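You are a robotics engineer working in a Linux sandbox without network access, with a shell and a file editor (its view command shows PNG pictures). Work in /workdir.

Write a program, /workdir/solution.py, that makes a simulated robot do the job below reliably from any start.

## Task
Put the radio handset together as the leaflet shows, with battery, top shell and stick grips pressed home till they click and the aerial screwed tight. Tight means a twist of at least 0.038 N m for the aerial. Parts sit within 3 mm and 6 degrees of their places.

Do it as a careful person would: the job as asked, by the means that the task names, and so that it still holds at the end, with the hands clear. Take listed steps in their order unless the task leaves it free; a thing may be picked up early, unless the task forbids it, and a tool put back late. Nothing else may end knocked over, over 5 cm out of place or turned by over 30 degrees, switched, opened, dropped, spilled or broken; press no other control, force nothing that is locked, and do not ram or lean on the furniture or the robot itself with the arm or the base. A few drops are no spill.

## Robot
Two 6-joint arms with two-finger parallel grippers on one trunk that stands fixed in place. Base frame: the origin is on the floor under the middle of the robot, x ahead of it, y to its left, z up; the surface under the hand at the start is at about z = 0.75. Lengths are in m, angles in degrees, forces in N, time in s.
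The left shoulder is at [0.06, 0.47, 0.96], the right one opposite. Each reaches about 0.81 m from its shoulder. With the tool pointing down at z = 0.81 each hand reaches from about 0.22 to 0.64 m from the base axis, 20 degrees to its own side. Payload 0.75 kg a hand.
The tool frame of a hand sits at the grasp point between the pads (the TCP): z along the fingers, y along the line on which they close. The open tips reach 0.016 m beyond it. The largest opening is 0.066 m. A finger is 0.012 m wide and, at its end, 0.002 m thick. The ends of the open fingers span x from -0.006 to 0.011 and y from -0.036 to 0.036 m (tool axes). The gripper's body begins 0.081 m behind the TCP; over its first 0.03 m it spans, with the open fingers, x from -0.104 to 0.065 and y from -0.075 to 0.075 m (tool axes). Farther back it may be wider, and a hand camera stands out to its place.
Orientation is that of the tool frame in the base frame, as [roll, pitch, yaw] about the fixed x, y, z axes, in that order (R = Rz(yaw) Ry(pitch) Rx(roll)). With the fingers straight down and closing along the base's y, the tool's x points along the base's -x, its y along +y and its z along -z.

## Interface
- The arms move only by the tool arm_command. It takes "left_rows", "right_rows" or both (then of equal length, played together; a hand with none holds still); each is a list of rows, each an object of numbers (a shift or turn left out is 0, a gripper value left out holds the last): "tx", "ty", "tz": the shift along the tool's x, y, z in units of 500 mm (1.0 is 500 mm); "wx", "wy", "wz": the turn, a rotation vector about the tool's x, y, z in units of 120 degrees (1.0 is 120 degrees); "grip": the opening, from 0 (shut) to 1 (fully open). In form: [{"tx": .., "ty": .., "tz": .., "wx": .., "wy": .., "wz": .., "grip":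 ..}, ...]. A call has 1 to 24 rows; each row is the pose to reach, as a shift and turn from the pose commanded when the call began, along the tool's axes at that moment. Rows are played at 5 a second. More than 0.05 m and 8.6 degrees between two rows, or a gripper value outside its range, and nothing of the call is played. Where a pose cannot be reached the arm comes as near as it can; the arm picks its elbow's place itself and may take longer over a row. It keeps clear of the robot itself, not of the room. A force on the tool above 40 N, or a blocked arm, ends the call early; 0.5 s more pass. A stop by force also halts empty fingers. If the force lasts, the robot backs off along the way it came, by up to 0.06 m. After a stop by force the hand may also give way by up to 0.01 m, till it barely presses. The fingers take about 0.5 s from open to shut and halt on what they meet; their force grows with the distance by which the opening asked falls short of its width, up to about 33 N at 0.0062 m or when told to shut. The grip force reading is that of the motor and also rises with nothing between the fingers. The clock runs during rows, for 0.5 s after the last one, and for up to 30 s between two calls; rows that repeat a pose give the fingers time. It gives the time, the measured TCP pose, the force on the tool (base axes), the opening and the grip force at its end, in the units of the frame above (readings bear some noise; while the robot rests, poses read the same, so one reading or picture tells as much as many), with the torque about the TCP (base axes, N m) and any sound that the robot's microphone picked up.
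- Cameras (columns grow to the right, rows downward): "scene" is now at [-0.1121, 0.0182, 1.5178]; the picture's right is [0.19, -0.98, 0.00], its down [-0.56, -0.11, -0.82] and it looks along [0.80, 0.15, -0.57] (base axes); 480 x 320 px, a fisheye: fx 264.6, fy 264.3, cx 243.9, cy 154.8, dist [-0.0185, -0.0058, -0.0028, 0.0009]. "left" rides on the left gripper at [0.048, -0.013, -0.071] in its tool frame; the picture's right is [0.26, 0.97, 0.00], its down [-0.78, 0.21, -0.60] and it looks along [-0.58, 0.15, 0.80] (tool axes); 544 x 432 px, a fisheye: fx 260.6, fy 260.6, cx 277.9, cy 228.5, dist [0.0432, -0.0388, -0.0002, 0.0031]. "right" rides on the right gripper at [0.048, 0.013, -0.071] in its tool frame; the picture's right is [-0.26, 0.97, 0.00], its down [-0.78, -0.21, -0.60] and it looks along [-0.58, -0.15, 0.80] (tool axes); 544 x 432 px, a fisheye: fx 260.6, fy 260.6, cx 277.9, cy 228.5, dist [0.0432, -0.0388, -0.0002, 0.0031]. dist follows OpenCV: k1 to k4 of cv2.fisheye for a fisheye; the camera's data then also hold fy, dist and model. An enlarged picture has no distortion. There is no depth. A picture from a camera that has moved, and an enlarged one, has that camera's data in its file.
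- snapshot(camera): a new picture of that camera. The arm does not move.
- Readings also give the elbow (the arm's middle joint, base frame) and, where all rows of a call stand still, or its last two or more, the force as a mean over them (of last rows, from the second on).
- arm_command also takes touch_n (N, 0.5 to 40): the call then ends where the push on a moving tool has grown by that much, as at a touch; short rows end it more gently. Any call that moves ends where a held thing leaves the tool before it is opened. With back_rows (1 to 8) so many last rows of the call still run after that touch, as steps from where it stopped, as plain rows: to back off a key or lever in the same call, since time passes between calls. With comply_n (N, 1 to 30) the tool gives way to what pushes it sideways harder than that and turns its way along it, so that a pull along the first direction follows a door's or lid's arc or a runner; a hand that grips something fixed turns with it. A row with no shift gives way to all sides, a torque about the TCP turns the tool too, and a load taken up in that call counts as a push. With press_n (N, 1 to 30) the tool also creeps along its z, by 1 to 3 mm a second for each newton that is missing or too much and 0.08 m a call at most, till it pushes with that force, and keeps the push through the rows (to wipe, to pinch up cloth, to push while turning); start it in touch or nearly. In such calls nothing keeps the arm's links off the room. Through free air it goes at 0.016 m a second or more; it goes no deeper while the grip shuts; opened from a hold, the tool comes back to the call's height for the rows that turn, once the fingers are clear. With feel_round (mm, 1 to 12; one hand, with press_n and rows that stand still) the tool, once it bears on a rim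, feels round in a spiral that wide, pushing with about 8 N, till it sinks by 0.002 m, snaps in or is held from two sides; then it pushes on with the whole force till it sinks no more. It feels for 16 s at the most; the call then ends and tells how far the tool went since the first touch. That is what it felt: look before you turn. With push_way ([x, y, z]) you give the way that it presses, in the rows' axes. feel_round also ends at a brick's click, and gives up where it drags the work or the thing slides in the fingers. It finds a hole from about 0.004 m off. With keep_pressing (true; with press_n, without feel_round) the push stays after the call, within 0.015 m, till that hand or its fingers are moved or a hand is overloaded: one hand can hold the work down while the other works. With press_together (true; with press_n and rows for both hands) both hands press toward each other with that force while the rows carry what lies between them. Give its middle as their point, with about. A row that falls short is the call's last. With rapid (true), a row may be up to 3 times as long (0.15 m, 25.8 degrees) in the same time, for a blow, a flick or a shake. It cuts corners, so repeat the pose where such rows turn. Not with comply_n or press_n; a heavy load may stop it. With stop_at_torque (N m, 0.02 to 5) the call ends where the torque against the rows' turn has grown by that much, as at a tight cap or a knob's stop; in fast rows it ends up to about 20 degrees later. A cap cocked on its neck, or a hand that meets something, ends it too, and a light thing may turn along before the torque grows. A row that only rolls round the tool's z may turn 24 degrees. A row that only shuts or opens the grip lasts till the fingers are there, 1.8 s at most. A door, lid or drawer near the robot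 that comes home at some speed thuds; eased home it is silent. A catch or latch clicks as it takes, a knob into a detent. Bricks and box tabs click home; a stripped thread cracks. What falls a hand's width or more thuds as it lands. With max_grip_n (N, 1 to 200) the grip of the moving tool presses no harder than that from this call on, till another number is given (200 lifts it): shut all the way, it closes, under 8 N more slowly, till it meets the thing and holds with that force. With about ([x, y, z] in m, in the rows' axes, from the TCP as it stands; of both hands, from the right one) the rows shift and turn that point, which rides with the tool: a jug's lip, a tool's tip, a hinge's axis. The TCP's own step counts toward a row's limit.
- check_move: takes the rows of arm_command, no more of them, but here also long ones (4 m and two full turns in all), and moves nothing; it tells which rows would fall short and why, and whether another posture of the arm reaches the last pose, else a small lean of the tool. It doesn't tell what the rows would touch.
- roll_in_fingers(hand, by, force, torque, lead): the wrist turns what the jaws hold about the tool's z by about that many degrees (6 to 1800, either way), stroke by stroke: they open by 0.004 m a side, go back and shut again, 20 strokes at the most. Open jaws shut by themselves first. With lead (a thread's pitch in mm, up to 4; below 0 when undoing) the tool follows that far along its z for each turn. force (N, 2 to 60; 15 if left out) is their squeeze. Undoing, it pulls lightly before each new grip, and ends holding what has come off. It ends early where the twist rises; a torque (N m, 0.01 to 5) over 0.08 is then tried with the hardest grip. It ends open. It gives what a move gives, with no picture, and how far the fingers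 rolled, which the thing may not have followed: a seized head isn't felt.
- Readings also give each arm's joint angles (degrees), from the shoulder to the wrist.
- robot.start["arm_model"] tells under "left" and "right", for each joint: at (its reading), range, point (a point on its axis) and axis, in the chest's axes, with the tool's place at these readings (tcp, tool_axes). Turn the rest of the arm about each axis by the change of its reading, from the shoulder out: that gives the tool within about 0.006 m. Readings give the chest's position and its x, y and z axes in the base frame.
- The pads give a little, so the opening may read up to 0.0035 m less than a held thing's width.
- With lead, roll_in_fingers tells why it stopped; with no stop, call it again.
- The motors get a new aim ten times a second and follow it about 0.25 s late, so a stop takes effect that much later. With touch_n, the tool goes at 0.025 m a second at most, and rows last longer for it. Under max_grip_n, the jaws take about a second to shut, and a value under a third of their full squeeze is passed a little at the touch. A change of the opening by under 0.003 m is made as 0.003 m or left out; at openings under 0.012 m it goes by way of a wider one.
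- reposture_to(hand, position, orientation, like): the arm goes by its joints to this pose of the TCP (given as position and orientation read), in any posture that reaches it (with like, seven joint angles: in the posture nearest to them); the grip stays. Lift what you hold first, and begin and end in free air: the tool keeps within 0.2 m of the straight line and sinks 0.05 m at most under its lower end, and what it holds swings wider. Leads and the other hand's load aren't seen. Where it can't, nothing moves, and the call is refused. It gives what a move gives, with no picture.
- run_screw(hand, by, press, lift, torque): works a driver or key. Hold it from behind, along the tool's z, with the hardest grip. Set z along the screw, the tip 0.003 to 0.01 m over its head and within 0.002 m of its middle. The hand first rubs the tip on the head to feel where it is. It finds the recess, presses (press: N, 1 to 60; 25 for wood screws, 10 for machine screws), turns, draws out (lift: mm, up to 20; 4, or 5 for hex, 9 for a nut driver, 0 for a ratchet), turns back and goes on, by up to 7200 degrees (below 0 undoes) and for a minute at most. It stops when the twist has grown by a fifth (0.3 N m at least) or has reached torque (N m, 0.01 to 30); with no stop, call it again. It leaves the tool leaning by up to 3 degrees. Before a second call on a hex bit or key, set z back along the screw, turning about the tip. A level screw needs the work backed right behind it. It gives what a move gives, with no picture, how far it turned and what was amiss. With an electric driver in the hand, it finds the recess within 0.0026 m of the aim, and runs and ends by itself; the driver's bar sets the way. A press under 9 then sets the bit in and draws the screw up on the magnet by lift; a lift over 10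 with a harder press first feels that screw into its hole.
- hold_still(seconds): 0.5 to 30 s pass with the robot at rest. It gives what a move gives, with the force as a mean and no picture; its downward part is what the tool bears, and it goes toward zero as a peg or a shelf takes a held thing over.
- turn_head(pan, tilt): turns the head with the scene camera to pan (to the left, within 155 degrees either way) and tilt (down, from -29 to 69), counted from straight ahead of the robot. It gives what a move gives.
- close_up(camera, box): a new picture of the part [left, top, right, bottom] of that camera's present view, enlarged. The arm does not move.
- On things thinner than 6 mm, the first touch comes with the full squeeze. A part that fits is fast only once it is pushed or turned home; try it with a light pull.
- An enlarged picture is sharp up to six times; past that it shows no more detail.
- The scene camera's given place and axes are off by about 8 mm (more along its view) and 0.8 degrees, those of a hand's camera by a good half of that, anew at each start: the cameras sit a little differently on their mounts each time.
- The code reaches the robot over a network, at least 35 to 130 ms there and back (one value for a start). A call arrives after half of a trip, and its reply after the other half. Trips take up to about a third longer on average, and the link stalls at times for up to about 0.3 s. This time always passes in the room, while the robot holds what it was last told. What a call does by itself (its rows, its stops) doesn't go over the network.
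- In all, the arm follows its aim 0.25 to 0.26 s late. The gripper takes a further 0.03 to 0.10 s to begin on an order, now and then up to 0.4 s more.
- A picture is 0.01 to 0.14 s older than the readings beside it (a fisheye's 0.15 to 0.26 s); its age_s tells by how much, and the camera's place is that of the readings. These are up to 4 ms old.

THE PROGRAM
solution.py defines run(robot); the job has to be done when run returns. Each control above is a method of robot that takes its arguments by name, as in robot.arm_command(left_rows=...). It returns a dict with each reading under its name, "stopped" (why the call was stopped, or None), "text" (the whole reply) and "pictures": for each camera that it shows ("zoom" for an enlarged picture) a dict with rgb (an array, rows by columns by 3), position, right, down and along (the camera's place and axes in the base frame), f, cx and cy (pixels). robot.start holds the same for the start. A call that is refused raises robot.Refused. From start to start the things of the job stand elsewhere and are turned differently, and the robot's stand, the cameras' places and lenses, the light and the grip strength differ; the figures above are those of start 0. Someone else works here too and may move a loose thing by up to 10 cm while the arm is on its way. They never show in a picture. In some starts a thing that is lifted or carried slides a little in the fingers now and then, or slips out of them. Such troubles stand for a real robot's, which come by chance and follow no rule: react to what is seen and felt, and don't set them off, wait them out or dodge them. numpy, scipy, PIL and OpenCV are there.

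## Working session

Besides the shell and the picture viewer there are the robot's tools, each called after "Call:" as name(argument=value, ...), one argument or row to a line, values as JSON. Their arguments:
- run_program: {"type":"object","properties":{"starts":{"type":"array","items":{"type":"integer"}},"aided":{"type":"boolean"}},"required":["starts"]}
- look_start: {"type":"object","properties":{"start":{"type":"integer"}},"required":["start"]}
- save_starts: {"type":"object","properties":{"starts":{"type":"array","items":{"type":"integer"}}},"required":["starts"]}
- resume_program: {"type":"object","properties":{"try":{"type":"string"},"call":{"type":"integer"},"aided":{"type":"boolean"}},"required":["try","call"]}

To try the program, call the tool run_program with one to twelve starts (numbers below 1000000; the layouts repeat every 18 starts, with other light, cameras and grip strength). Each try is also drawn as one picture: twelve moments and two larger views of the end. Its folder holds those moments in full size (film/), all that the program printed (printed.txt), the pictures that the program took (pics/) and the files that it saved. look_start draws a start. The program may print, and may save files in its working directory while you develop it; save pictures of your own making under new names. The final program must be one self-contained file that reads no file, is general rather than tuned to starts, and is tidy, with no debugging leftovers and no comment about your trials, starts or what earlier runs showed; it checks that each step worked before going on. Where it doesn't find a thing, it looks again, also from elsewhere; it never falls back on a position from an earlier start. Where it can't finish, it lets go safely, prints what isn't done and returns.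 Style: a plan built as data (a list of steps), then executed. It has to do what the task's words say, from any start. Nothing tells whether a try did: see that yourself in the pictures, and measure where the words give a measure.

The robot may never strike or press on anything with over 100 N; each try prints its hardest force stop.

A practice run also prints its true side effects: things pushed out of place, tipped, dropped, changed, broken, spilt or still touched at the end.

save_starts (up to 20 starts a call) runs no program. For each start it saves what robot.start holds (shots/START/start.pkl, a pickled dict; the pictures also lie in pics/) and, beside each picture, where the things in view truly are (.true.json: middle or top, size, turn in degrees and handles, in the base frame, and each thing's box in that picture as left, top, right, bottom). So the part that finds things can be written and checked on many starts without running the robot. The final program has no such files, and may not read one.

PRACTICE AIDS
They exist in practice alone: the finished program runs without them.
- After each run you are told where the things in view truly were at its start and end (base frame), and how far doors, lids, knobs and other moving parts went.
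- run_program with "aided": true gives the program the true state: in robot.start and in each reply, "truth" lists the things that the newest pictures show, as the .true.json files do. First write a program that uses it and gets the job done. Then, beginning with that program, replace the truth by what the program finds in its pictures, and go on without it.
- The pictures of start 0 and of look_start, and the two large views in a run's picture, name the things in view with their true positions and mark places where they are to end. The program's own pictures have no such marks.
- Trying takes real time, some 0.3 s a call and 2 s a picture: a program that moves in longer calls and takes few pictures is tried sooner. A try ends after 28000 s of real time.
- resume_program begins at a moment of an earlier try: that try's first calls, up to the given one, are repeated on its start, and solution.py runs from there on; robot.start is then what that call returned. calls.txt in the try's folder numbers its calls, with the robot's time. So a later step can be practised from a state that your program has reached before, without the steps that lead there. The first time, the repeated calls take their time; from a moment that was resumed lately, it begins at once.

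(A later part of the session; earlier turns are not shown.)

View /workdir/m.png

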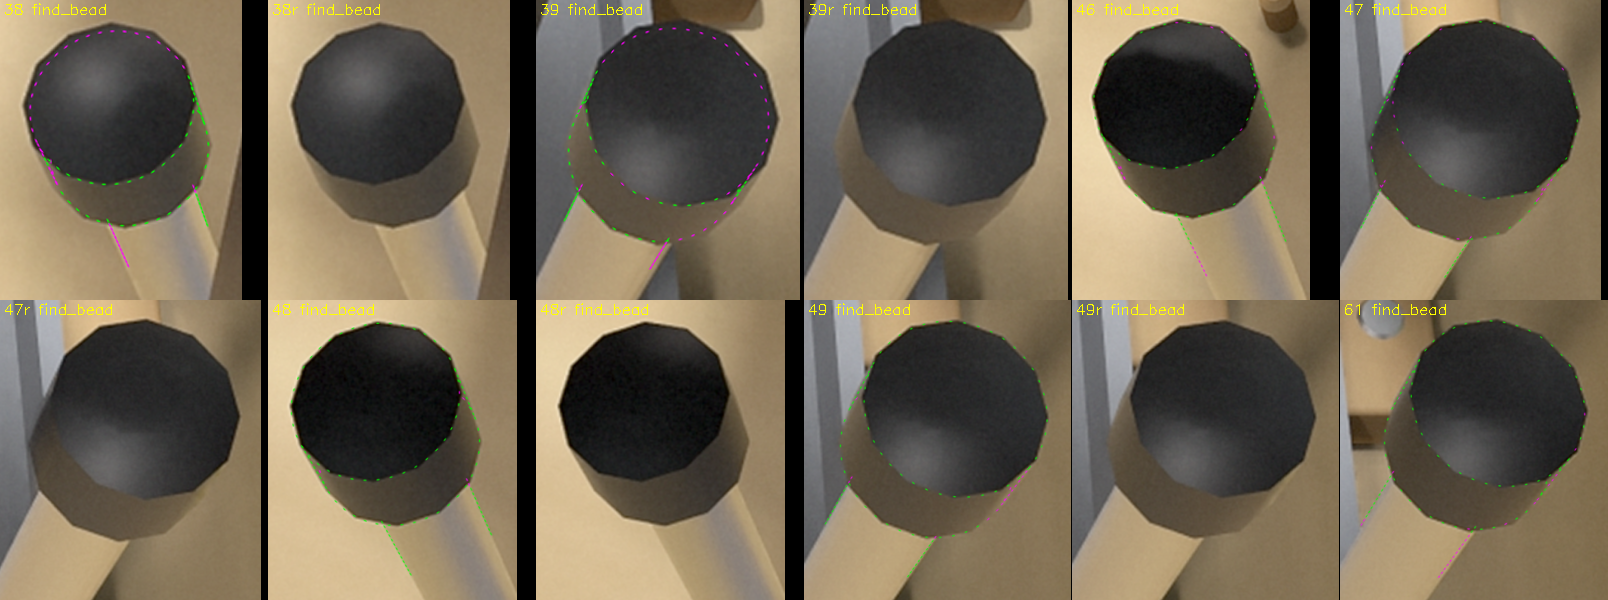

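```bash
cd /workdir/dev; ls; cat b; wc -l geo.py shapes.py arm.py plan.py world.py job.py dbg.py; cat arm.py
```

```text
AE.pkl
BT.pkl
BU.pkl
GR.pkl
PC.pkl
SH.pkl
TP.pkl
ab.pkl
arm.py
b
build.py
dbg.py
dv.py
dv2.py
err1.py
fits.py
geo.py
hs.py
job.py
job_old.py
l
models.py
mont.py
old
plan.py
poses009.pkl
scene.pkl
shapes.py
sl
t16.py
t17.py
t18.py
t19.py
t20.py
t21.py
t22.py
t23.py
t24.py
t25.py
t26.py
t27.py
t28.py
t29.py
t30.py
truth.py
world.py
x0.py
x1.py
x2.py
x3.py
x4.py
x5.py
x6.py
zoomfit.py
#!/bin/sh
cd /workdir/dev; python3 build.py geo.py shapes.py arm.py plan.py world.py job.py "$@"; cd /tmp; python3 -c "exec(open('/workdir/solution.py').read())"
  402 geo.py
  158 shapes.py
  269 arm.py
  252 plan.py
  195 world.py
  538 job.py
   62 dbg.py
 1876 total
from shapes import *


# ---------------------------------------------------------------- arms

def about(axis, angle):
    """Turns about the y (1) or z (2) axis, for one angle or many."""
    a, b = (axis + 1) % 3, (axis + 2) % 3
    R = np.zeros(np.shape(angle) + (3, 3))
    R[..., axis, axis] = 1
    R[..., a, a] = R[..., b, b] = np.cos(angle)
    R[..., b, a] = np.sin(angle)
    R[..., a, b] = -R[..., b, a]
    return R


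class Linkage:
    """Kinematics of one arm: base turn, shoulder, elbow and a three-joint wrist."""

    def __init__(self, model, chest):
        point, at = np.array(model["point"]), np.radians(model["at"])
        upper = point[3] - point[1]
        outward = about(2, at[0] * model["axis"][0][2])[:, 0]
        self.shoulder = point[1] + chest
        self.upper, self.fore = np.linalg.norm(upper), np.linalg.norm(point[5] - point[3])
        self.hand = np.linalg.norm(model["tcp"] - point[5])
        self.bend = math.atan2(upper @ outward, upper[2]) - at[1]

    def forward(self, q):
        base = about(2, q[0])
        fore = base @ about(1, q[1] + q[2])
        R = fore @ about(2, q[3]) @ about(1, q[4]) @ about(2, q[5])
        elbow = self.shoulder + base @ about(1, q[1] + self.bend)[:, 2] * self.upper
        return pose(elbow + fore[:, 2] * self.fore + R[:, 2] * self.hand, R)

    def wrist(self, T):
        return T[..., :3, 3] - self.hand * T[..., :3, 2] - self.shoulder

    def inverse(self, T):
        """Joint angles for one pose or many."""
        x, y, z = np.moveaxis(self.wrist(T), -1, 0)
        cosine = (x * x + y * y + z * z - self.upper ** 2 - self.fore ** 2) / (2 * self.upper * self.fore)
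        base, elbow = np.arctan2(y, x), np.arccos(np.clip(cosine, -1, 1))
        lift = np.arctan2(np.hypot(x, y), z) - np.arctan2(self.fore * np.sin(elbow), self.upper + self.fore * np.cos(elbow))
        M = about(1, -lift - elbow) @ about(2, -base) @ T[..., :3, :3]
        return np.stack([base, lift - self.bend, elbow + self.bend, np.arctan2(M[..., 1, 2], M[..., 0, 2]),
                         np.arccos(np.clip(M[..., 2, 2], -1, 1)), np.arctan2(M[..., 2, 1], -M[..., 2, 0])], -1)


def lens_pixels(lens, T, points):
    """Where points fall in the full fisheye picture of a camera at pose T."""
    local = carry(inv(T), np.atleast_2d(points))
    radius = np.maximum(np.hypot(local[:, 0], local[:, 1]), 1e-9)
    angle = np.arctan2(radius, local[:, 2])
    bent = angle * (1 + sum(k * angle ** (2 * n + 2) for n, k in enumerate(lens["dist"])))
    return local[:, :2] * (bent / radius)[:, None] * (lens["f"], lens["fy"]) + (lens["cx"], lens["cy"])


def eased(rows):
    """Shares of a way, one for each row, slower at both ends."""
    speeds = [0.5] + [1.0] * int(rows - 0.001) + [0.5, 0.2] if rows > 0.5 else [1.0, 0.5] if rows > 0.1 else [1.0]
    return np.cumsum(speeds) / sum(speeds)


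class Failure(Exception):
    """A move did not work and has to be begun anew."""


class Rig:
    """The robot and its latest readings."""

    def __init__(self, robot):
        self.robot, self.readings, self.clicks = robot, dict(robot.start), 0
        self.arms = [Arm(self, "left"), Arm(self, "right")]

    def call(self, name, **arguments):
        try:
            reply = getattr(self.robot, name)(**arguments)
        except self.robot.Refused as refusal:
            raise Failure(f"the robot refused a call ({refusal})")
        self.readings.update(reply)
        self.clicks += sum(reply["text"].count(sound) for sound in ("snap", "click"))
        return reply

    def enlarge(self, camera, T, points, margin):
        """An enlarged picture round the points, from a camera believed to be at pose T."""
        lens = self.robot.start["pictures"][camera]
        size = np.array(lens["rgb"].shape[1::-1])
        pixels = np.clip(lens_pixels(lens, T, points), 0, size)
        half = np.maximum(np.ptp(pixels, axis=0) / 2 + margin, 35)
        middle = np.clip((pixels.min(0) + pixels.max(0)) / 2, 35, size - 35)
        box = np.r_[np.maximum(middle - half, 0), np.minimum(middle + half, size)]
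        return self.call("close_up", camera=camera, box=[int(v) for v in box])["pictures"]["zoom"]


FRICTION = np.radians([0.3, 0.75, 0.48, 0.2, 0.13, 0.27])
STIFFNESS = np.array([70, 265, 227, 40, 37, 25])


class Arm:
    """One arm, moved by its joint angles, with friction and the errors of its readings allowed for."""

    def __init__(self, rig, side):
        start = rig.robot.start
        self.rig, self.side = rig, side
        self.linkage = Linkage(start["arm_model"][side], np.array(start["chest position"]))
        self.aim, self.opening = self.read(), OPENING
        self.mount = inv(self.aim) @ camera_pose(start["pictures"][side])
        self.errors, self.sightings, self.wood = np.zeros((3, 6)), [], None
        self.bias, self.friction = np.zeros(6), FRICTION.copy()
        self.doubt = np.diag(np.r_[np.full(6, 0.01), 0.3 * FRICTION]) ** 2

    def reading(self, name):
        return self.rig.readings[f"{self.side}_{name}"]

    def read(self):
        return pose(self.reading("position"), rpy(*self.reading("orientation")))

    @property
    def q(self):
        return self.linkage.inverse(self.read())

    @property
    def tool(self):
        return self.tool_at(self.q)

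    @property
    def camera(self):
        return self.tool @ self.mount @ step(self.errors[2])

    def tool_at(self, q):
        return step(self.errors[0]) @ self.linkage.forward(q + self.errors[1])

    def joints_for(self, T):
        return self.linkage.inverse(inv(step(self.errors[0])) @ T) - self.errors[1]

    def calibrate(self, seen, fixture):
        """Fit the errors of the arm's foot, joints and camera to all sightings of the fixture."""
        self.sightings.append((self.q, inv(self.camera) @ seen))
        expected = np.r_[[0.012] * 3, [0.015] * 3, [0.03] * 6, [0.0003] * 3, [0.003] * 3]

        def misses(scaled):
            foot, joints, camera = (scaled * expected).reshape(3, 6)
            before, after = step(foot), self.mount @ step(camera)
            gaps = [gap(fixture, before @ self.linkage.forward(q + joints) @ after @ view) for q, view in self.sightings]
            return np.r_[np.ravel(np.array(gaps) / ([0.0005] * 3 + [0.005] * 3)), scaled]

        self.errors = (least_squares(misses, self.errors.ravel() / expected, loss="soft_l1", f_scale=2).x * expected).reshape(3, 6)

    def look(self, points, margin=12):
        """An enlarged picture round the points from the hand's camera."""
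        return Shot(self.rig.enlarge(self.side, self.camera, points, margin), self.camera, self.wood)

    def send(self, commands, **options):
        """Play joint commands as rows. Returns whether all of them were played."""
        poses, last = [], self.aim
        for q in commands:
            goal = self.linkage.forward(q)
            change = gap(last, goal)
            n = int(max(np.linalg.norm(change[:3]) / 0.049, np.linalg.norm(change[3:]) / math.radians(8.5))) + 1
            poses += [last @ step(change * (k + 1) / n) for k in range(n)]
            last = goal
        return all(self.play(poses[first:first + 24], **options) for first in range(0, len(poses), 24))

    def play(self, poses, **options):
        rows = [dict(zip(("tx", "ty", "tz", "wx", "wy", "wz"), (gap(self.aim, T) * ([2] * 3 + [1.5 / np.pi] * 3)).round(7).tolist()),
                     grip=self.opening / OPENING) for T in poses]
        reply = self.rig.call("arm_command", **{self.side + "_rows": rows}, **options)
        if reply["stopped"] or "out of reach" in reply["text"]:
            self.aim = self.read()
            self.doubt[:6, :6] += np.diag(FRICTION ** 2)
            return False
        self.aim = poses[-1]
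        return True

    def grip(self, opening, **options):
        self.opening = min(opening, OPENING)
        self.play([self.aim] * 2, **options)
        return self.reading("width")

    def follow(self, path, free=True):
        """Go through the joint angles of path. Each joint is led by its friction and ends unloaded."""
        start = at = self.q
        way, commands = np.zeros(6), []
        for q in path:
            way, at = np.where(np.abs(q - at) > 0.0002, np.sign(q - at), way), q
            commands.append(q + self.bias + way * self.friction)
        done = self.send(commands + commands[-1:] * 2 + [at + self.bias])
        if done and free:
            self.learn(at, way, np.linalg.norm(at - start))
        return done

    def learn(self, goal, way, travel):
        """Update the joints' bias and friction from where they came to rest."""
        read, q = self.read(), self.q
        spread = self.linkage.inverse(np.array([read @ step(d) for d in np.diag([0.0003] * 3 + [0.002] * 3)])) - q
        noise = spread.T @ spread + np.diag(np.where(way, 0.0005, 1.0) ** 2)
        self.doubt[:6, :6] += np.eye(6) * ((0.004 * travel) ** 2 + 0.0001 ** 2)
        H = np.c_[np.eye(6), np.diag(way)]
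        gain = self.doubt @ H.T @ np.linalg.inv(H @ self.doubt @ H.T + noise)
        change = gain @ np.clip(goal - q, -0.015, 0.015)
        self.bias, self.friction = self.bias + change[:6], np.clip(self.friction + change[6:], 0.4 * FRICTION, 2 * FRICTION)
        self.doubt -= gain @ H @ self.doubt

    def line(self, T, pace=1.0, start=None):
        """Joint angles that take the tool along a straight line to T, one for each row."""
        first, last = self.q if start is None else start, self.joints_for(T)
        A = self.tool_at(first)
        swing = turn_of(inv(A) @ T @ pose(R=about(2, first[5] - last[5])))
        rows = max(np.linalg.norm(T[:3, 3] - A[:3, 3]) / 0.04, (np.linalg.norm(swing) + abs(last[5] - first[5])) / 0.14) / pace
        shares = eased(rows)
        path = self.joints_for(np.array([pose(A[:3, 3] + s * (T[:3, 3] - A[:3, 3]), A[:3, :3] @ turn(s * swing)) for s in shares]))
        path[:, 5] = first[5] + shares * (last[5] - first[5])
        return list(path)

    def jacobian(self, q, point):
        """How a point of the tool frame shifts, and the tool turns, for each joint."""
        T = self.tool_at(q)
        others = [self.tool_at(q + d) for d in np.eye(6) * 1e-5]
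        return np.array([np.r_[carry(U, point) - carry(T, point), turn_of(U @ inv(T))] for U in others]).T / 1e-5

    def finely(self, T, point):
        """Joint angles that bring a point of the tool frame to its place at pose T, leaving the coarsest joints at rest."""
        q, joints, weights = self.q, [1, 3, 4, 5], np.array([1, 1, 1, 0.01, 0.01, 0.04])
        for _ in range(3):
            at = self.tool_at(q)
            miss = np.r_[carry(T, point) - carry(at, point), turn_of(T @ inv(at))]
            q[joints] += np.linalg.lstsq(self.jacobian(q, point)[:, joints] * weights[:, None], miss * weights, rcond=None)[0]
        return q

    def miss(self, T, point):
        return carry(T, point) - carry(self.tool, point)

    def nudge(self, T, point, free=True):
        q = self.q
        goal = self.finely(T, point)
        return self.follow([q + s * (goal - q) for s in eased(np.linalg.norm(self.miss(T, point)) / 0.008)], free)

    def steer(self, T, point, tolerance):
        """Aim with the wrist alone, until the shoulder alone could lower the point to its place at pose T."""
        for _ in range(5):
            q, goal = self.q, self.finely(T, point)
            goal[1] = q[1]
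            aside = self.jacobian(q, point) @ (goal - q)
            if np.linalg.norm(aside[:2]) + 0.02 * abs(aside[5]) < tolerance:
                break
            self.follow([goal])

    def lower(self, point, depth, free=False):
        """Lower a point of the tool frame with the shoulder alone. Returns how far it fell short."""
        q, height = self.q, carry(self.tool, point)[2]
        way = np.eye(6)[1] * -depth / self.jacobian(q, point)[2, 1]
        self.follow([q + share * way for share in eased(abs(depth) / 0.003)], free)
        return carry(self.tool, point)[2] - height + depth

    def spin(self, angle, stride=23):
        """Turn the last joint alone to this angle, by at most stride degrees in a row. Returns whether it got there."""
        way = math.radians(angle) - self.linkage.inverse(self.aim)[5]
        rows = int(abs(math.degrees(way)) / stride) + 1
        poses = [self.aim @ pose(R=about(2, way * (k + 1) / rows)) for k in range(rows)]
        return all(self.play(poses[first:first + 24]) for first in range(0, rows, 24))

    def relax(self):
        self.send([self.q + self.bias] * 2)

    def push(self, q, point, forces):
        """Bear straight down through a point of the tool frame, with one of the forces in each row."""
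        lead = -self.jacobian(q, point)[2] / STIFFNESS
        return self.send([q + self.bias + lead * force for force in forces])
```

```bash
cd /workdir/dev; cat job.py
```

```text
from world import *


# ---------------------------------------------------------------- the plan

@dataclass
class Step:
    """One step of the leaflet. Lengths are in mm."""
    part: str
    action: str             # lay, click or screw
    seat: tuple             # where the middle of the part's underside belongs, in the lower shell's axes
    entry: float            # how far over the seat the part first meets the handset
    top: tuple = None       # where the fingertips press or turn it, in its own axes
    spread: float = 0.0     # how far apart the fingertips are then
    aside: float = 0.0      # how far aside a part is first held that would hide the handset

    @property
    def place(self):
        return pose(np.array(self.seat) * MM)

    @property
    def slack(self):
        """How far over its seat a part that is home may seem to be."""
        return min(0.55 * self.entry, 2.5) * MM


PLAN = [
    Step("battery", "click", (0, 48.5, 3.2), 4.1, (0, -2, 17), 10),
    Step("circuit board", "lay", (0, -21, 10.8), 5.9),
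    Step("lamp button", "lay", (0, -21, 14.9), 6.2),
    Step("top shell", "click", (0, 0, 13.7), 9.3, (0, -21, 13.6), 36, 45),
    Step("first stick grip", "click", (0, 2, 32), 8, (0, 0, 18), 3),
    Step("second stick grip", "click", (0, -44, 32), 8, (0, 0, 18), 3),
    Step("aerial", "lay", (0, -69, 31.5), 4),
    Step("aerial", "screw", (0, -69, 28.5), 2.8, (0, 0, 113.3), 18),
]


# ---------------------------------------------------------------- handling

DITHERS = np.array([(0, 0, 0), (0, 0, 0), (1, 0, 0), (-1, 0, 0), (0, 1, 0), (0, -1, 0), (0, 0, 0), (0, 0, 0)]) * 0.6 * MM
TIP = np.array([3.2, 0, 17]) * MM
ON_AXIS = np.array([0, 0, 9.5]) * MM
BEAD = bead_shape()
STROKE, STROKES = 240, 9


def raised(T, height):
    return shifted(T, height * UP)


def astray(part, seat, T):
    """How far the part at pose T is beside and over its seat, and by how many degrees it is turned."""
    off = gap(seat, T)
    angle = math.acos(min(seat[:3, 2] @ T[:3, 2], 1)) if part.is_round else np.linalg.norm(off[3:])
    return np.linalg.norm(off[:2]), off[2], math.degrees(angle)


class Hand:
    """An arm at work on the bench."""

    def __init__(self, arm, bench):
        self.arm, self.bench = arm, bench
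        self.rest = pose((0.23, 0.49 if arm.side == "left" else -0.49, 1.05), DOWN)
        self.part = self.held = None
        self.handset = None

    # ------------------------------------------------------------ moving

    def travel(self, goal, lowest=0.0, learn=True):
        arm = self.arm
        points = np.r_[BODY, finger_points(arm.opening), carry(self.held, self.part.cloud) if self.part else np.zeros((0, 3))]
        if not arm.follow(route(arm, goal, self.bench.relief(self.part), points, lowest), learn):
            raise Failure("the arm was stopped on its way")

    def go(self, goal, pace=0.3):
        if not self.arm.follow(self.arm.line(goal, pace)):
            raise Failure("the arm was stopped on its way")

    def close_in(self, goal, point, tolerance):
        for _ in range(3):
            if np.linalg.norm(self.arm.miss(goal, point)) > tolerance:
                self.arm.nudge(goal, point)

    def park(self):
        if np.linalg.norm(gap(self.arm.tool, self.rest)[:3]) > 0.05:
            self.travel(self.rest, 0.95, learn=False)

    def postures(self, target, spin):
        """Turns of the tool that lean more and more toward the shoulder, with the last joint at about spin."""
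        outward = unit((target - self.arm.linkage.shoulder) * (1, 1, 0))
        heading = math.degrees(math.atan2(outward[1], outward[0]))
        return [rpy(yaw=heading) @ rpy(0, -lean, 0) @ rpy(yaw=spin) @ DOWN for lean in range(0, 50, 2)]

    def overhead(self, target, point, spin=0):
        """The cost and the tool's pose for bringing a point of the tool frame to the target as upright as can be."""
        tools = np.array([pose(target - R @ point, R) for R in self.postures(target, spin)])
        costs = strain(self.arm, tools) + strain(self.arm, raised(np.eye(4), 0.015) @ tools) + (np.arange(len(tools)) / 4) ** 2
        return costs.min(), tools[costs.argmin()]

    def viewpoint(self, target, distance, spin=0, slant=-0.35):
        """The easiest pose for the arm from which its camera has the target in view."""
        point = carry(self.arm.mount, distance * unit((0, slant, 1)))
        tools = np.array([pose(target - R @ point, R) for R in self.postures(target, spin)])
        return tools[(strain(self.arm, tools) + 0.04 * np.arange(len(tools))).argmin()]

    # ------------------------------------------------------------ looking

    def screens(self):
        """What the hand hides from its own camera."""
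        tool = self.arm.tool
        return [(fingers_shape(self.arm.reading("width") + 0.001), tool, 0.001)] + ([(self.part.shape, tool @ self.held, 0.001)] if self.part else [])

    def calibrate(self):
        """Find where the camera sits from the fingers, and the errors of the arm's readings from views of the handset."""
        arm, bench = self.arm, self.bench
        arm.opening, shots = 0.03, []
        for spin, distance in ((0, 0.24), (75, 0.2), (-75, 0.2), (0, 0.18)):
            self.travel(self.viewpoint(carry(bench.fixture, (0, 0, 0.01)), distance, spin), 0.93)
            if not arm.sightings:
                self.find_fingers()
            shot = arm.look(carry(bench.fixture, block((-0.06, 0.06), (-0.11, 0.11), (0,))), 20)
            seen, share, _ = locate(bench.handset(), bench.fixture, [shot], self.screens(), 0.035, (-5, -2.5, 0, 2.5, 5), (0.94, 1, 1.06), belief(20, 4))
            if share > 0.4:
                arm.calibrate(seen, bench.fixture)
                shot.T = bench.fixture @ inv(seen) @ shot.T
                shots.append(shot)
        if len(arm.sightings) < 2:
            raise Failure("the hand's camera does not find the handset")
        arm.wood, self.handset = wood_colour(shots, bench.fixture), bench.fixture

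    def find_fingers(self):
        arm = self.arm
        fingers, tool = fingers_shape(arm.reading("width")), arm.tool
        shot = arm.look(carry(tool, fingers.points), 25)
        seen, share, _ = locate(fingers, tool, [shot], reach=0.012, stiffness=belief(5, 0.4))
        if share > 0.4:
            arm.mount = inv(seen) @ shot.T

    def scan(self, part, spot):
        """Look for the part round a spot of the table."""
        self.travel(self.viewpoint(spot, 0.26), 0.95)
        shot = self.arm.look(spot + block((-0.12, 0.12), (-0.12, 0.12), (0,)))
        self.bench.find(part, [shot], self.arm.look)

    def sight(self, part, guess, reach):
        """Where the hand's camera sees a part that lies near the guess."""
        shot = self.arm.look(carry(guess, part.corners), 12 + 2000 * reach)
        stands = abs(guess[2, 2]) > 0.999
        rolls = (0,) if part.is_round and stands else (-6, 0, 6) if stands or part.overhangs or reach < 0.01 else range(-24, 25, 8)
        stiffness = about_vertical(belief((15, 15, 6), 0.2 if stands and not part.overhangs else 3, 15), guess)
        seen, share, _ = locate(part.shape, guess, [shot], self.screens(), reach, rolls, (0.94, 1, 1.06), stiffness)
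        rivals = self.bench.sightings(part, [shot], self.bench.ground()) if reach > 0.01 and len(part.rests) > 1 else []
        for score, T in rivals[:1]:
            if score > max(0.45, share * 0.9) and T[:3, 2] @ seen[:3, 2] < 0.9:
                part.pose = part.squared(levelled(part, T))
                raise Failure(f"the {part.name} lies otherwise than it seemed")
        if part.is_round and abs(part.pose[2, 3] - seen[2, 3]) < 0.005:
            seen = slid(seen if stands else part.squared(seen), shot.T[:3, 3], 0.6 * (part.pose[2, 3] - seen[2, 3]))
        if share + min(shows(part, seen, shot), 0.3) < 0.7:
            part.pose = None
            raise Failure(f"the {part.name} is not where it was")
        return seen

    def regard(self, shots):
        """Find where the held part is in the fingers. A round part looks much the same nearer or farther, so it keeps its distance unless it has slid."""
        part, tool, fingers = self.part, self.arm.tool, self.screens()[:1]
        guess = tool @ self.held
        fit = locate(part.shape, guess, shots, fingers, 0.004, stiffness=belief((1, 2, 2), 3))
        if part.is_round:
            steady = locate(part.shape, guess, shots, fingers, 0.002, stiffness=across_sight(guess, shots[0], 0.5))
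            fit = steady if steady[1] > fit[1] - 0.1 else fit
        if fit[1] < (0.42 if part.is_round else 0.55):
            swings = [tool @ pose(PAD, rpy(0, angle)) @ pose(-PAD) @ self.held for angle in (0, -10, 10, -22, 22)]
            swung = max((locate(part.shape, T, shots, fingers, 0.012, stiffness=belief((1, 6, 6), 8)) for T in swings), key=lambda f: f[1])
            fit = swung if swung[1] > fit[1] + 0.08 else fit
        if fit[1] < 0.3 or not self.holding():
            raise Failure(f"the {part.name} has slipped in the fingers")
        self.held = inv(tool) @ fit[0]

    def find_handset(self, shot, screens, point, reach, without=None):
        """Update where the handset is, near a point of it, unless it is all but hidden. The shell has the last word, not its blocks."""
        bench, level = self.bench, self.bench.fixture[:3, :3]
        whole, shell = bench.handset(without), bench.handset(without, blocks=False)
        guess = pose(carry(self.handset, point) - level @ point, level)
        if len(seen_edges(whole, guess, shot, screens)[0]) < 100:
            seen, share, _ = locate(whole, self.handset, [shot], screens, 0.002, stiffness=belief((1, 1, 0.3), 0.03, 0.1))
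            self.handset = seen if share > 0.55 else self.handset
            return
        for reach in (reach, 0.02):
            seen = locate(whole, guess, [shot], screens, reach, stiffness=belief(5, 0.03, 0.5))[0]
            seen, share, _ = refine(whole, seen, [shot], screens, guess, belief(5, 0.7), (2.5, 1.2, 0.9))
            if share > 0.4:
                self.handset = refine(shell, seen, [shot], screens + [(bench.blocks, seen, 0)], seen, belief((0.5, 0.5, 0.05), 0.03, 0.3), (2, 1.2, 0.9))[0]
                return
        raise Failure("the hand's camera does not find the handset")

    def look_at_seat(self, part, step, T):
        """A picture of the seat and of the lower end of the part at pose T, and for a tall part another of all of it."""
        low = part.corners[:, 2] < 0.04
        around = carry(self.handset @ step.place, block((-0.04, 0.04), (-0.045, 0.045), (0,)))
        near = self.arm.look(np.r_[carry(T, part.corners[low]), around], 10)
        return [near] if low.all() else [near, self.arm.look(carry(T, part.corners), 10)]

    def watch(self, step, reach=0.003):
        """Find the held part in the fingers and the handset under it. Returns how far astray the part is."""
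        arm = self.arm
        shots = self.look_at_seat(self.part, step, arm.tool @ self.held)
        self.regard(shots)
        self.find_handset(shots[0], self.screens(), step.place[:3, 3], reach)
        return astray(self.part, self.handset @ step.place, arm.tool @ self.held)

    def check(self, part, step):
        """How far astray the part is that lies in or near its seat."""
        seat = self.handset @ step.place
        shots = self.look_at_seat(part, step, seat)
        self.find_handset(shots[0], self.screens() + [(part.shape, seat, 0.001)], step.place[:3, 3], 0.006, part)
        seat, screens = self.handset @ step.place, self.screens() + [(self.bench.handset(part), self.handset, -0.0005)]
        seen, share, _ = locate(part.shape, seat, shots, screens, 0.006, stiffness=belief((0.1, 0.1, 4) if part.is_round else 3, 3))
        return astray(part, seat, seen) if share > 0.35 else (np.inf,) * 3

    def inspect(self, part, step, spin=0):
        """Check the part from the side."""
        self.travel(self.viewpoint(carry(self.bench.fixture @ step.place, part.centre), 0.17, spin, 0.1), 0.9)
        return self.check(part, step)

    # ------------------------------------------------------------ carrying

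    def holding(self):
        return self.part is not None and self.arm.reading("width") > 0.0012

    def pick(self, part, move):
        arm = self.arm
        hold, height = inv(part.pose) @ move.pick, approach_height(part, part.pose)
        arm.opening = pick_opening(part)
        self.travel(raised(move.pick, height), 0.93)
        seen = self.sight(part, part.pose, 0.02)
        for lower in (height - 0.018, 0.015) if height > 0.06 else (height - 0.018,):
            self.go(raised(seen @ hold, lower), 0.4)
            seen = self.sight(part, seen, 0.005)
        self.go(seen @ hold, 0.25)
        self.close_in(seen @ hold, PAD, 0.0012)
        if not -0.005 < arm.grip(0) - part.width * MM < 0.002:
            part.pose = None
            arm.grip(pick_opening(part))
            raise Failure(f"the fingers did not close on the {part.name}")
        self.part, self.held, part.pose = part, inv(arm.tool) @ seen, seen
        if part.is_round:
            across = self.held[1, :3]
            self.held = self.held @ pose(R=about(2, math.atan2(across[1], across[0])))
        self.go(raised(arm.tool, height))

    def tool_for(self, goal):
        """The tool's pose that brings the held part to the goal; a round part keeps its turn about its axis."""
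        if self.part.is_round:
            now = self.arm.tool @ self.held
            goal = pose(goal[:3, 3], turn(np.cross(now[:3, 2], goal[:3, 2])) @ now[:3, :3])
        tool = goal @ inv(self.held)
        room = self.bench.relief(self.part).room(tool, finger_points(self.arm.reading("width")), 0)
        if room < -0.003 or not np.isfinite(strain(self.arm, tool)) or abs(self.arm.joints_for(tool)[5] - self.arm.q[5]) > 1:
            raise Failure(f"the {self.part.name} is held too awkwardly")
        return tool

    def release(self):
        part, arm = self.part, self.arm
        part.pose = part.squared(arm.tool @ self.held)
        arm.grip(release_opening(part))
        self.part = self.held = None
        self.go(raised(arm.tool, approach_height(part, part.pose)))

    def set_down(self, goal, place):
        """Lower the held part onto the board with the tool at place. It comes to rest at goal."""
        arm, part = self.arm, self.part
        self.travel(raised(place, 0.02))
        self.regard([arm.look(carry(arm.tool @ self.held, part.corners), 20)])
        point = carry(self.held, part.centre)
        tool = raised(place, self.bench.fixture[2, 3] - carry(place @ self.held, part.corners)[:, 2].min())
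        self.go(raised(tool, 0.004))
        arm.lower(point, 0.0015 - arm.miss(tool, point)[2])
        self.release()
        part.pose = goal

    def put_aside(self):
        """Set the held part down on the board, just as it is held."""
        part, relief = self.part, self.bench.relief(self.part)
        rests = rest_poses(part, self.bench.fixture, relief)
        found = [grasps(self.arm, part, inv(self.held)[None], T, relief, 0.04, release_opening(part)) for T in rests]
        cost, goal, place = min(((c[0], T, tools[0]) for T, (c, tools) in zip(rests, found)), key=lambda f: f[0], default=(np.inf,) * 3)
        if not np.isfinite(cost):
            raise Failure(f"there is no room to set the {part.name} down")
        self.set_down(goal, place)

    def drop_low(self):
        """Let go of whatever is held, just over the near side of the board."""
        arm = self.arm
        tool = self.overhead(carry(self.bench.fixture, (-0.09, 0, 0)), TIP)[1]
        points = np.r_[finger_points(arm.opening), carry(self.held, self.part.cloud)]
        self.travel(raised(tool, 0.004 - self.bench.relief(self.part).room(tool, points, 1)))
        self.release()

    def clear_away(self):
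        """Leave things safe after a failure, and take the hand out of the way."""
        arm, part = self.arm, self.part
        arm.relax()
        for let_go in (self.put_aside, self.drop_low):
            with contextlib.suppress(Failure):
                if self.holding():
                    let_go()
        if part:
            part.pose, self.part, self.held = None, None, None
        if arm.opening < 0.003:
            arm.grip(arm.reading("width") + 0.012)
        for _ in range(3):
            with contextlib.suppress(Failure):
                self.park()

    # ------------------------------------------------------------ fitting

    def push_till_click(self, point, forces):
        """Bear down harder and harder until it clicks or the hand gives way."""
        arm, q, clicks = self.arm, self.arm.q, self.arm.rig.clicks
        for force in forces:
            if not arm.push(q, point, [force] * 3) or arm.rig.clicks > clicks or arm.miss(arm.tool_at(q), point)[2] > 0.005:
                break
        arm.relax()

    def insert(self, step, move):
        """Bring the held part into its seat. Returns whether it clicked."""
        arm, entry, clicks = self.arm, step.entry * MM, self.arm.rig.clicks
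        if step.aside:
            self.travel(raised(move.place, entry + 0.03) @ pose((0, -math.copysign(step.aside * MM, arm.mount[1, 3]), 0)))
            self.watch(step, 0.012)
        self.travel(raised(move.place, entry + 0.02))
        for height, reach in ((0.008, 0.012), (0.004, 0.004)):
            self.watch(step, reach)
            self.go(raised(self.tool_for(self.handset @ step.place), entry + height))
        for dither in DITHERS:
            self.watch(step)
            goal, point = shifted(self.tool_for(self.handset @ step.place), dither), self.held[:3, 3]
            arm.steer(raised(goal, entry - 0.0005), point, 0.0004)
            arm.lower(point, -arm.miss(raised(goal, entry - 0.003), point)[2])
            if arm.miss(goal, point)[2] < 0.0015 - entry:
                arm.push(arm.q, point, [6, 9, 9])
            if arm.miss(goal, point)[2] > 0.0012 - entry:
                arm.nudge(goal, point, False)
            beside, over, _ = self.watch(step)
            if beside < 0.002 and over < entry - 0.0015 or beside < 0.0012 and step.action == "click":
                if arm.rig.clicks == clicks:
                    self.push_till_click(point, range(16, 37, 4) if step.action == "click" else (8,))
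                beside, over, _ = self.watch(step)
                if arm.rig.clicks > clicks or beside < 0.002 and over < entry - (0.0015 if step.action == "click" else 0.003):
                    return arm.rig.clicks > clicks
            if self.part.is_round:
                self.held = inv(arm.tool) @ slid(arm.tool @ self.held, arm.camera[:3, 3], 0.7 * np.clip(entry - over, -0.003, 0.003))
            self.go(raised(self.tool_for(self.handset @ step.place), entry + 0.004))
        raise Failure(f"the {self.part.name} does not go into its place")

    def press_home(self, part, step):
        """Press on a part that lies in its guides with the fingertips. Returns whether it clicked."""
        arm, clicks = self.arm, self.arm.rig.clicks
        holds = np.array([pose(np.array(step.top) * MM, rpy(lean) @ rpy(yaw=side) @ DOWN) @ pose(-TIP) for side in (-90, 90) for lean in range(-30, 31, 5)])
        costs, tools = grasps(arm, part, holds, self.handset @ step.place, self.bench.relief(part), 0.02, step.spread * MM, True)
        hold, arm.opening = inv(self.handset @ step.place) @ tools[costs.argmin()], step.spread * MM
        self.travel(raised(tools[costs.argmin()], 0.025))
        over = min(self.check(part, step)[1], step.entry * MM)
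        ready = raised(self.handset @ step.place @ hold, over + 0.003)
        self.go(ready, 0.25)
        self.close_in(ready, TIP, 0.001)
        arm.lower(TIP, 0.004)
        self.push_till_click(TIP, range(12, 41, 4))
        self.go(raised(arm.tool, 0.04))
        return arm.rig.clicks > clicks

    def find_bead(self, guess, reach):
        """Where the aerial's bead is: the crossing of the lines of sight to it from both ends of a stroke."""
        arm, across, feet = self.arm, np.zeros((3, 3)), np.zeros(3)
        for angle in (STROKE / 2, -STROKE / 2):
            arm.spin(angle)
            shot = arm.look(guess + (reach + 0.006) * block(*[(-1, 1)] * 3), 0)
            seen, share, _ = locate(BEAD, pose(guess), [shot], self.screens(), reach, stiffness=across_sight(pose(guess), shot, 10))
            if share < 0.45:
                raise Failure("the top of the aerial is not to be seen")
            sight = unit(seen[:3, 3] - shot.T[:3, 3])
            flat = np.eye(3) - np.outer(sight, sight)
            across, feet = across + flat, feet + flat @ seen[:3, 3]
        return np.linalg.solve(across, feet)

    def straddle(self, step):
        """Bring the open fingers down on both sides of the bead. Returns where it is."""
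        arm, bead = self.arm, carry(self.handset @ step.place, np.array(step.top) * MM)
        arm.opening = step.spread * MM
        self.travel(raised(self.overhead(bead, ON_AXIS, STROKE / 2)[1], 0.02))
        bead = self.find_bead(bead, 0.009)
        self.go(shifted(arm.tool, bead - carry(arm.tool, ON_AXIS)), 0.25)
        return bead

    def stroke(self, step, bead):
        """Take the bead on the last joint's axis and turn it. Once it is tight, the fingers slip round it. Returns where it is."""
        arm, bead = self.arm, self.find_bead(bead, 0.005)
        self.close_in(shifted(arm.tool, bead - carry(arm.tool, ON_AXIS)), ON_AXIS, 0.0008)
        gripped = arm.grip(0) > 0.0036 and arm.spin(STROKE / 2, 12) and arm.reading("width") > 0.0036
        arm.grip(step.spread * MM)
        if not gripped:
            raise Failure("the fingers have lost the top of the aerial")
        return bead


# ---------------------------------------------------------------- the job

class Job:
    ATTEMPTS = 8

    def __init__(self, robot):
        self.rig = Rig(robot)
        self.bench = Bench(self.rig)
        self.hands = {arm: Hand(arm, self.bench) for arm in self.rig.arms}
        self.clicked, self.strokes = set(), 0

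    def prepare(self):
        """Take the hands out of the view and find the board."""
        for hand in self.hands.values():
            hand.arm.follow(hand.arm.line(hand.rest), False)
        if not any(self.bench.find_fixture(pan, tilt) for pan, tilt in ((0, 52), (8, 46), (-8, 57), (0, 40))):
            raise Failure("the board with the lower shell is not to be found")

    def park(self, but=None):
        for hand in self.hands.values():
            if hand is not but:
                hand.park()

    def ready(self, hand):
        self.park(but=hand)
        if hand.handset is None:
            hand.calibrate()
        return hand

    def nearest(self, target):
        """The hand that gets over the target most easily."""
        return self.ready(min(self.hands.values(), key=lambda hand: hand.overhead(target, ON_AXIS)[0] + (hand.handset is None)))

    def find(self, part):
        """Look for the part with the head, then farther out, then with the hands."""
        bench = self.bench
        self.park()
        bench.survey()
        if part.pose is None:
            bench.find(part, bench.outskirts(), bench.look)
        for y in (0, -0.18, 0.18, -0.36):
            for x in (0.05, -0.13):
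                if part.pose is None:
                    spot = carry(bench.fixture, (x, y, 0))
                    self.nearest(spot).scan(part, spot)
        if part.pose is None:
            raise Failure(f"the {part.name} is not to be found")

    def bring(self, part, step):
        """Carry the part to its seat, if need be by way of rests on the board. Returns the hand that is over it."""
        bench, seat = self.bench, self.bench.fixture @ step.place
        for _ in range(4):
            self.find(part)
            if np.linalg.norm(carry(part.pose, part.centre) - carry(seat, part.centre)) < 0.015:
                hand = self.nearest(seat[:3, 3])
                beside, over, angle = hand.inspect(part, step)
                if beside < 0.002 and over < (step.entry * MM if step.action == "click" else step.slack) and angle < 7:
                    return hand
            move = next_move(self.rig.arms, part, seat, step.entry * MM, bench.fixture, bench.relief(part))
            if move is None:
                part.pose = None
                raise Failure(f"no hand can take the {part.name} where it lies")
            hand = self.ready(self.hands[move.arm])
            hand.pick(part, move)
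            if move.last:
                clicks = self.rig.clicks
                try:
                    hand.insert(step, move)
                finally:
                    if self.rig.clicks > clicks:
                        self.clicked.add(part)
                hand.release()
                return hand
            hand.set_down(move.goal, move.place)
        raise Failure(f"the {part.name} cannot be brought to its place")

    def confirm(self, hand, part, step):
        """Make sure by sight that the part is in its seat, from up to three sides."""
        for spin in (None, 0, 70):
            beside, over, angle = hand.check(part, step) if spin is None else hand.inspect(part, step, spin)
            if beside < 0.002 and -0.004 < over < step.slack and angle < 4:
                return self.bench.seat(part, step.place)
        part.pose = None
        raise Failure(f"the {part.name} does not sit in its place")

    def lay(self, part, step):
        self.confirm(self.bring(part, step), part, step)

    def click(self, part, step):
        hand = self.nearest(carry(self.bench.fixture, step.place[:3, 3])) if part in self.clicked else self.bring(part, step)
        if part not in self.clicked and not hand.press_home(part, step):
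            raise Failure(f"the {part.name} does not click home")
        self.clicked.add(part)
        self.confirm(hand, part, step)

    def screw(self, part, step):
        """Turn the part down its four turns of thread, and on, so that the fingers slip round it in the last strokes."""
        hand = self.nearest(carry(self.bench.fixture @ step.place, np.array(step.top) * MM))
        bead, self.strokes = hand.straddle(step), min(self.strokes, STROKES - 2)
        while self.strokes < STROKES:
            bead = hand.stroke(step, bead)
            self.strokes += 1
        self.strokes = 0
        hand.arm.spin(0)
        hand.go(raised(hand.arm.tool, 0.025))
        self.confirm(hand, part, step)

    def carry_out(self, step):
        """Do one step, beginning it anew after each failure. Returns what went wrong last, if it stays undone."""
        for _ in range(self.ATTEMPTS):
            try:
                return getattr(self, step.action)(self.bench.parts[step.part], step)
            except Failure as failure:
                trouble = str(failure)
                print(f"{step.action} {step.part}: {trouble}")
                for hand in self.hands.values():
                    hand.clear_away()
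        return trouble


def run(robot):
    job, remaining = Job(robot), list(PLAN)
    try:
        job.prepare()
        while remaining and not job.carry_out(remaining[0]):
            remaining.pop(0)
        for hand in job.hands.values():
            hand.clear_away()
    except Failure as failure:
        print(failure)
    print("Not done: " + ", ".join(f"{step.action} {step.part}" for step in remaining) if remaining else "The handset is put together.")
```

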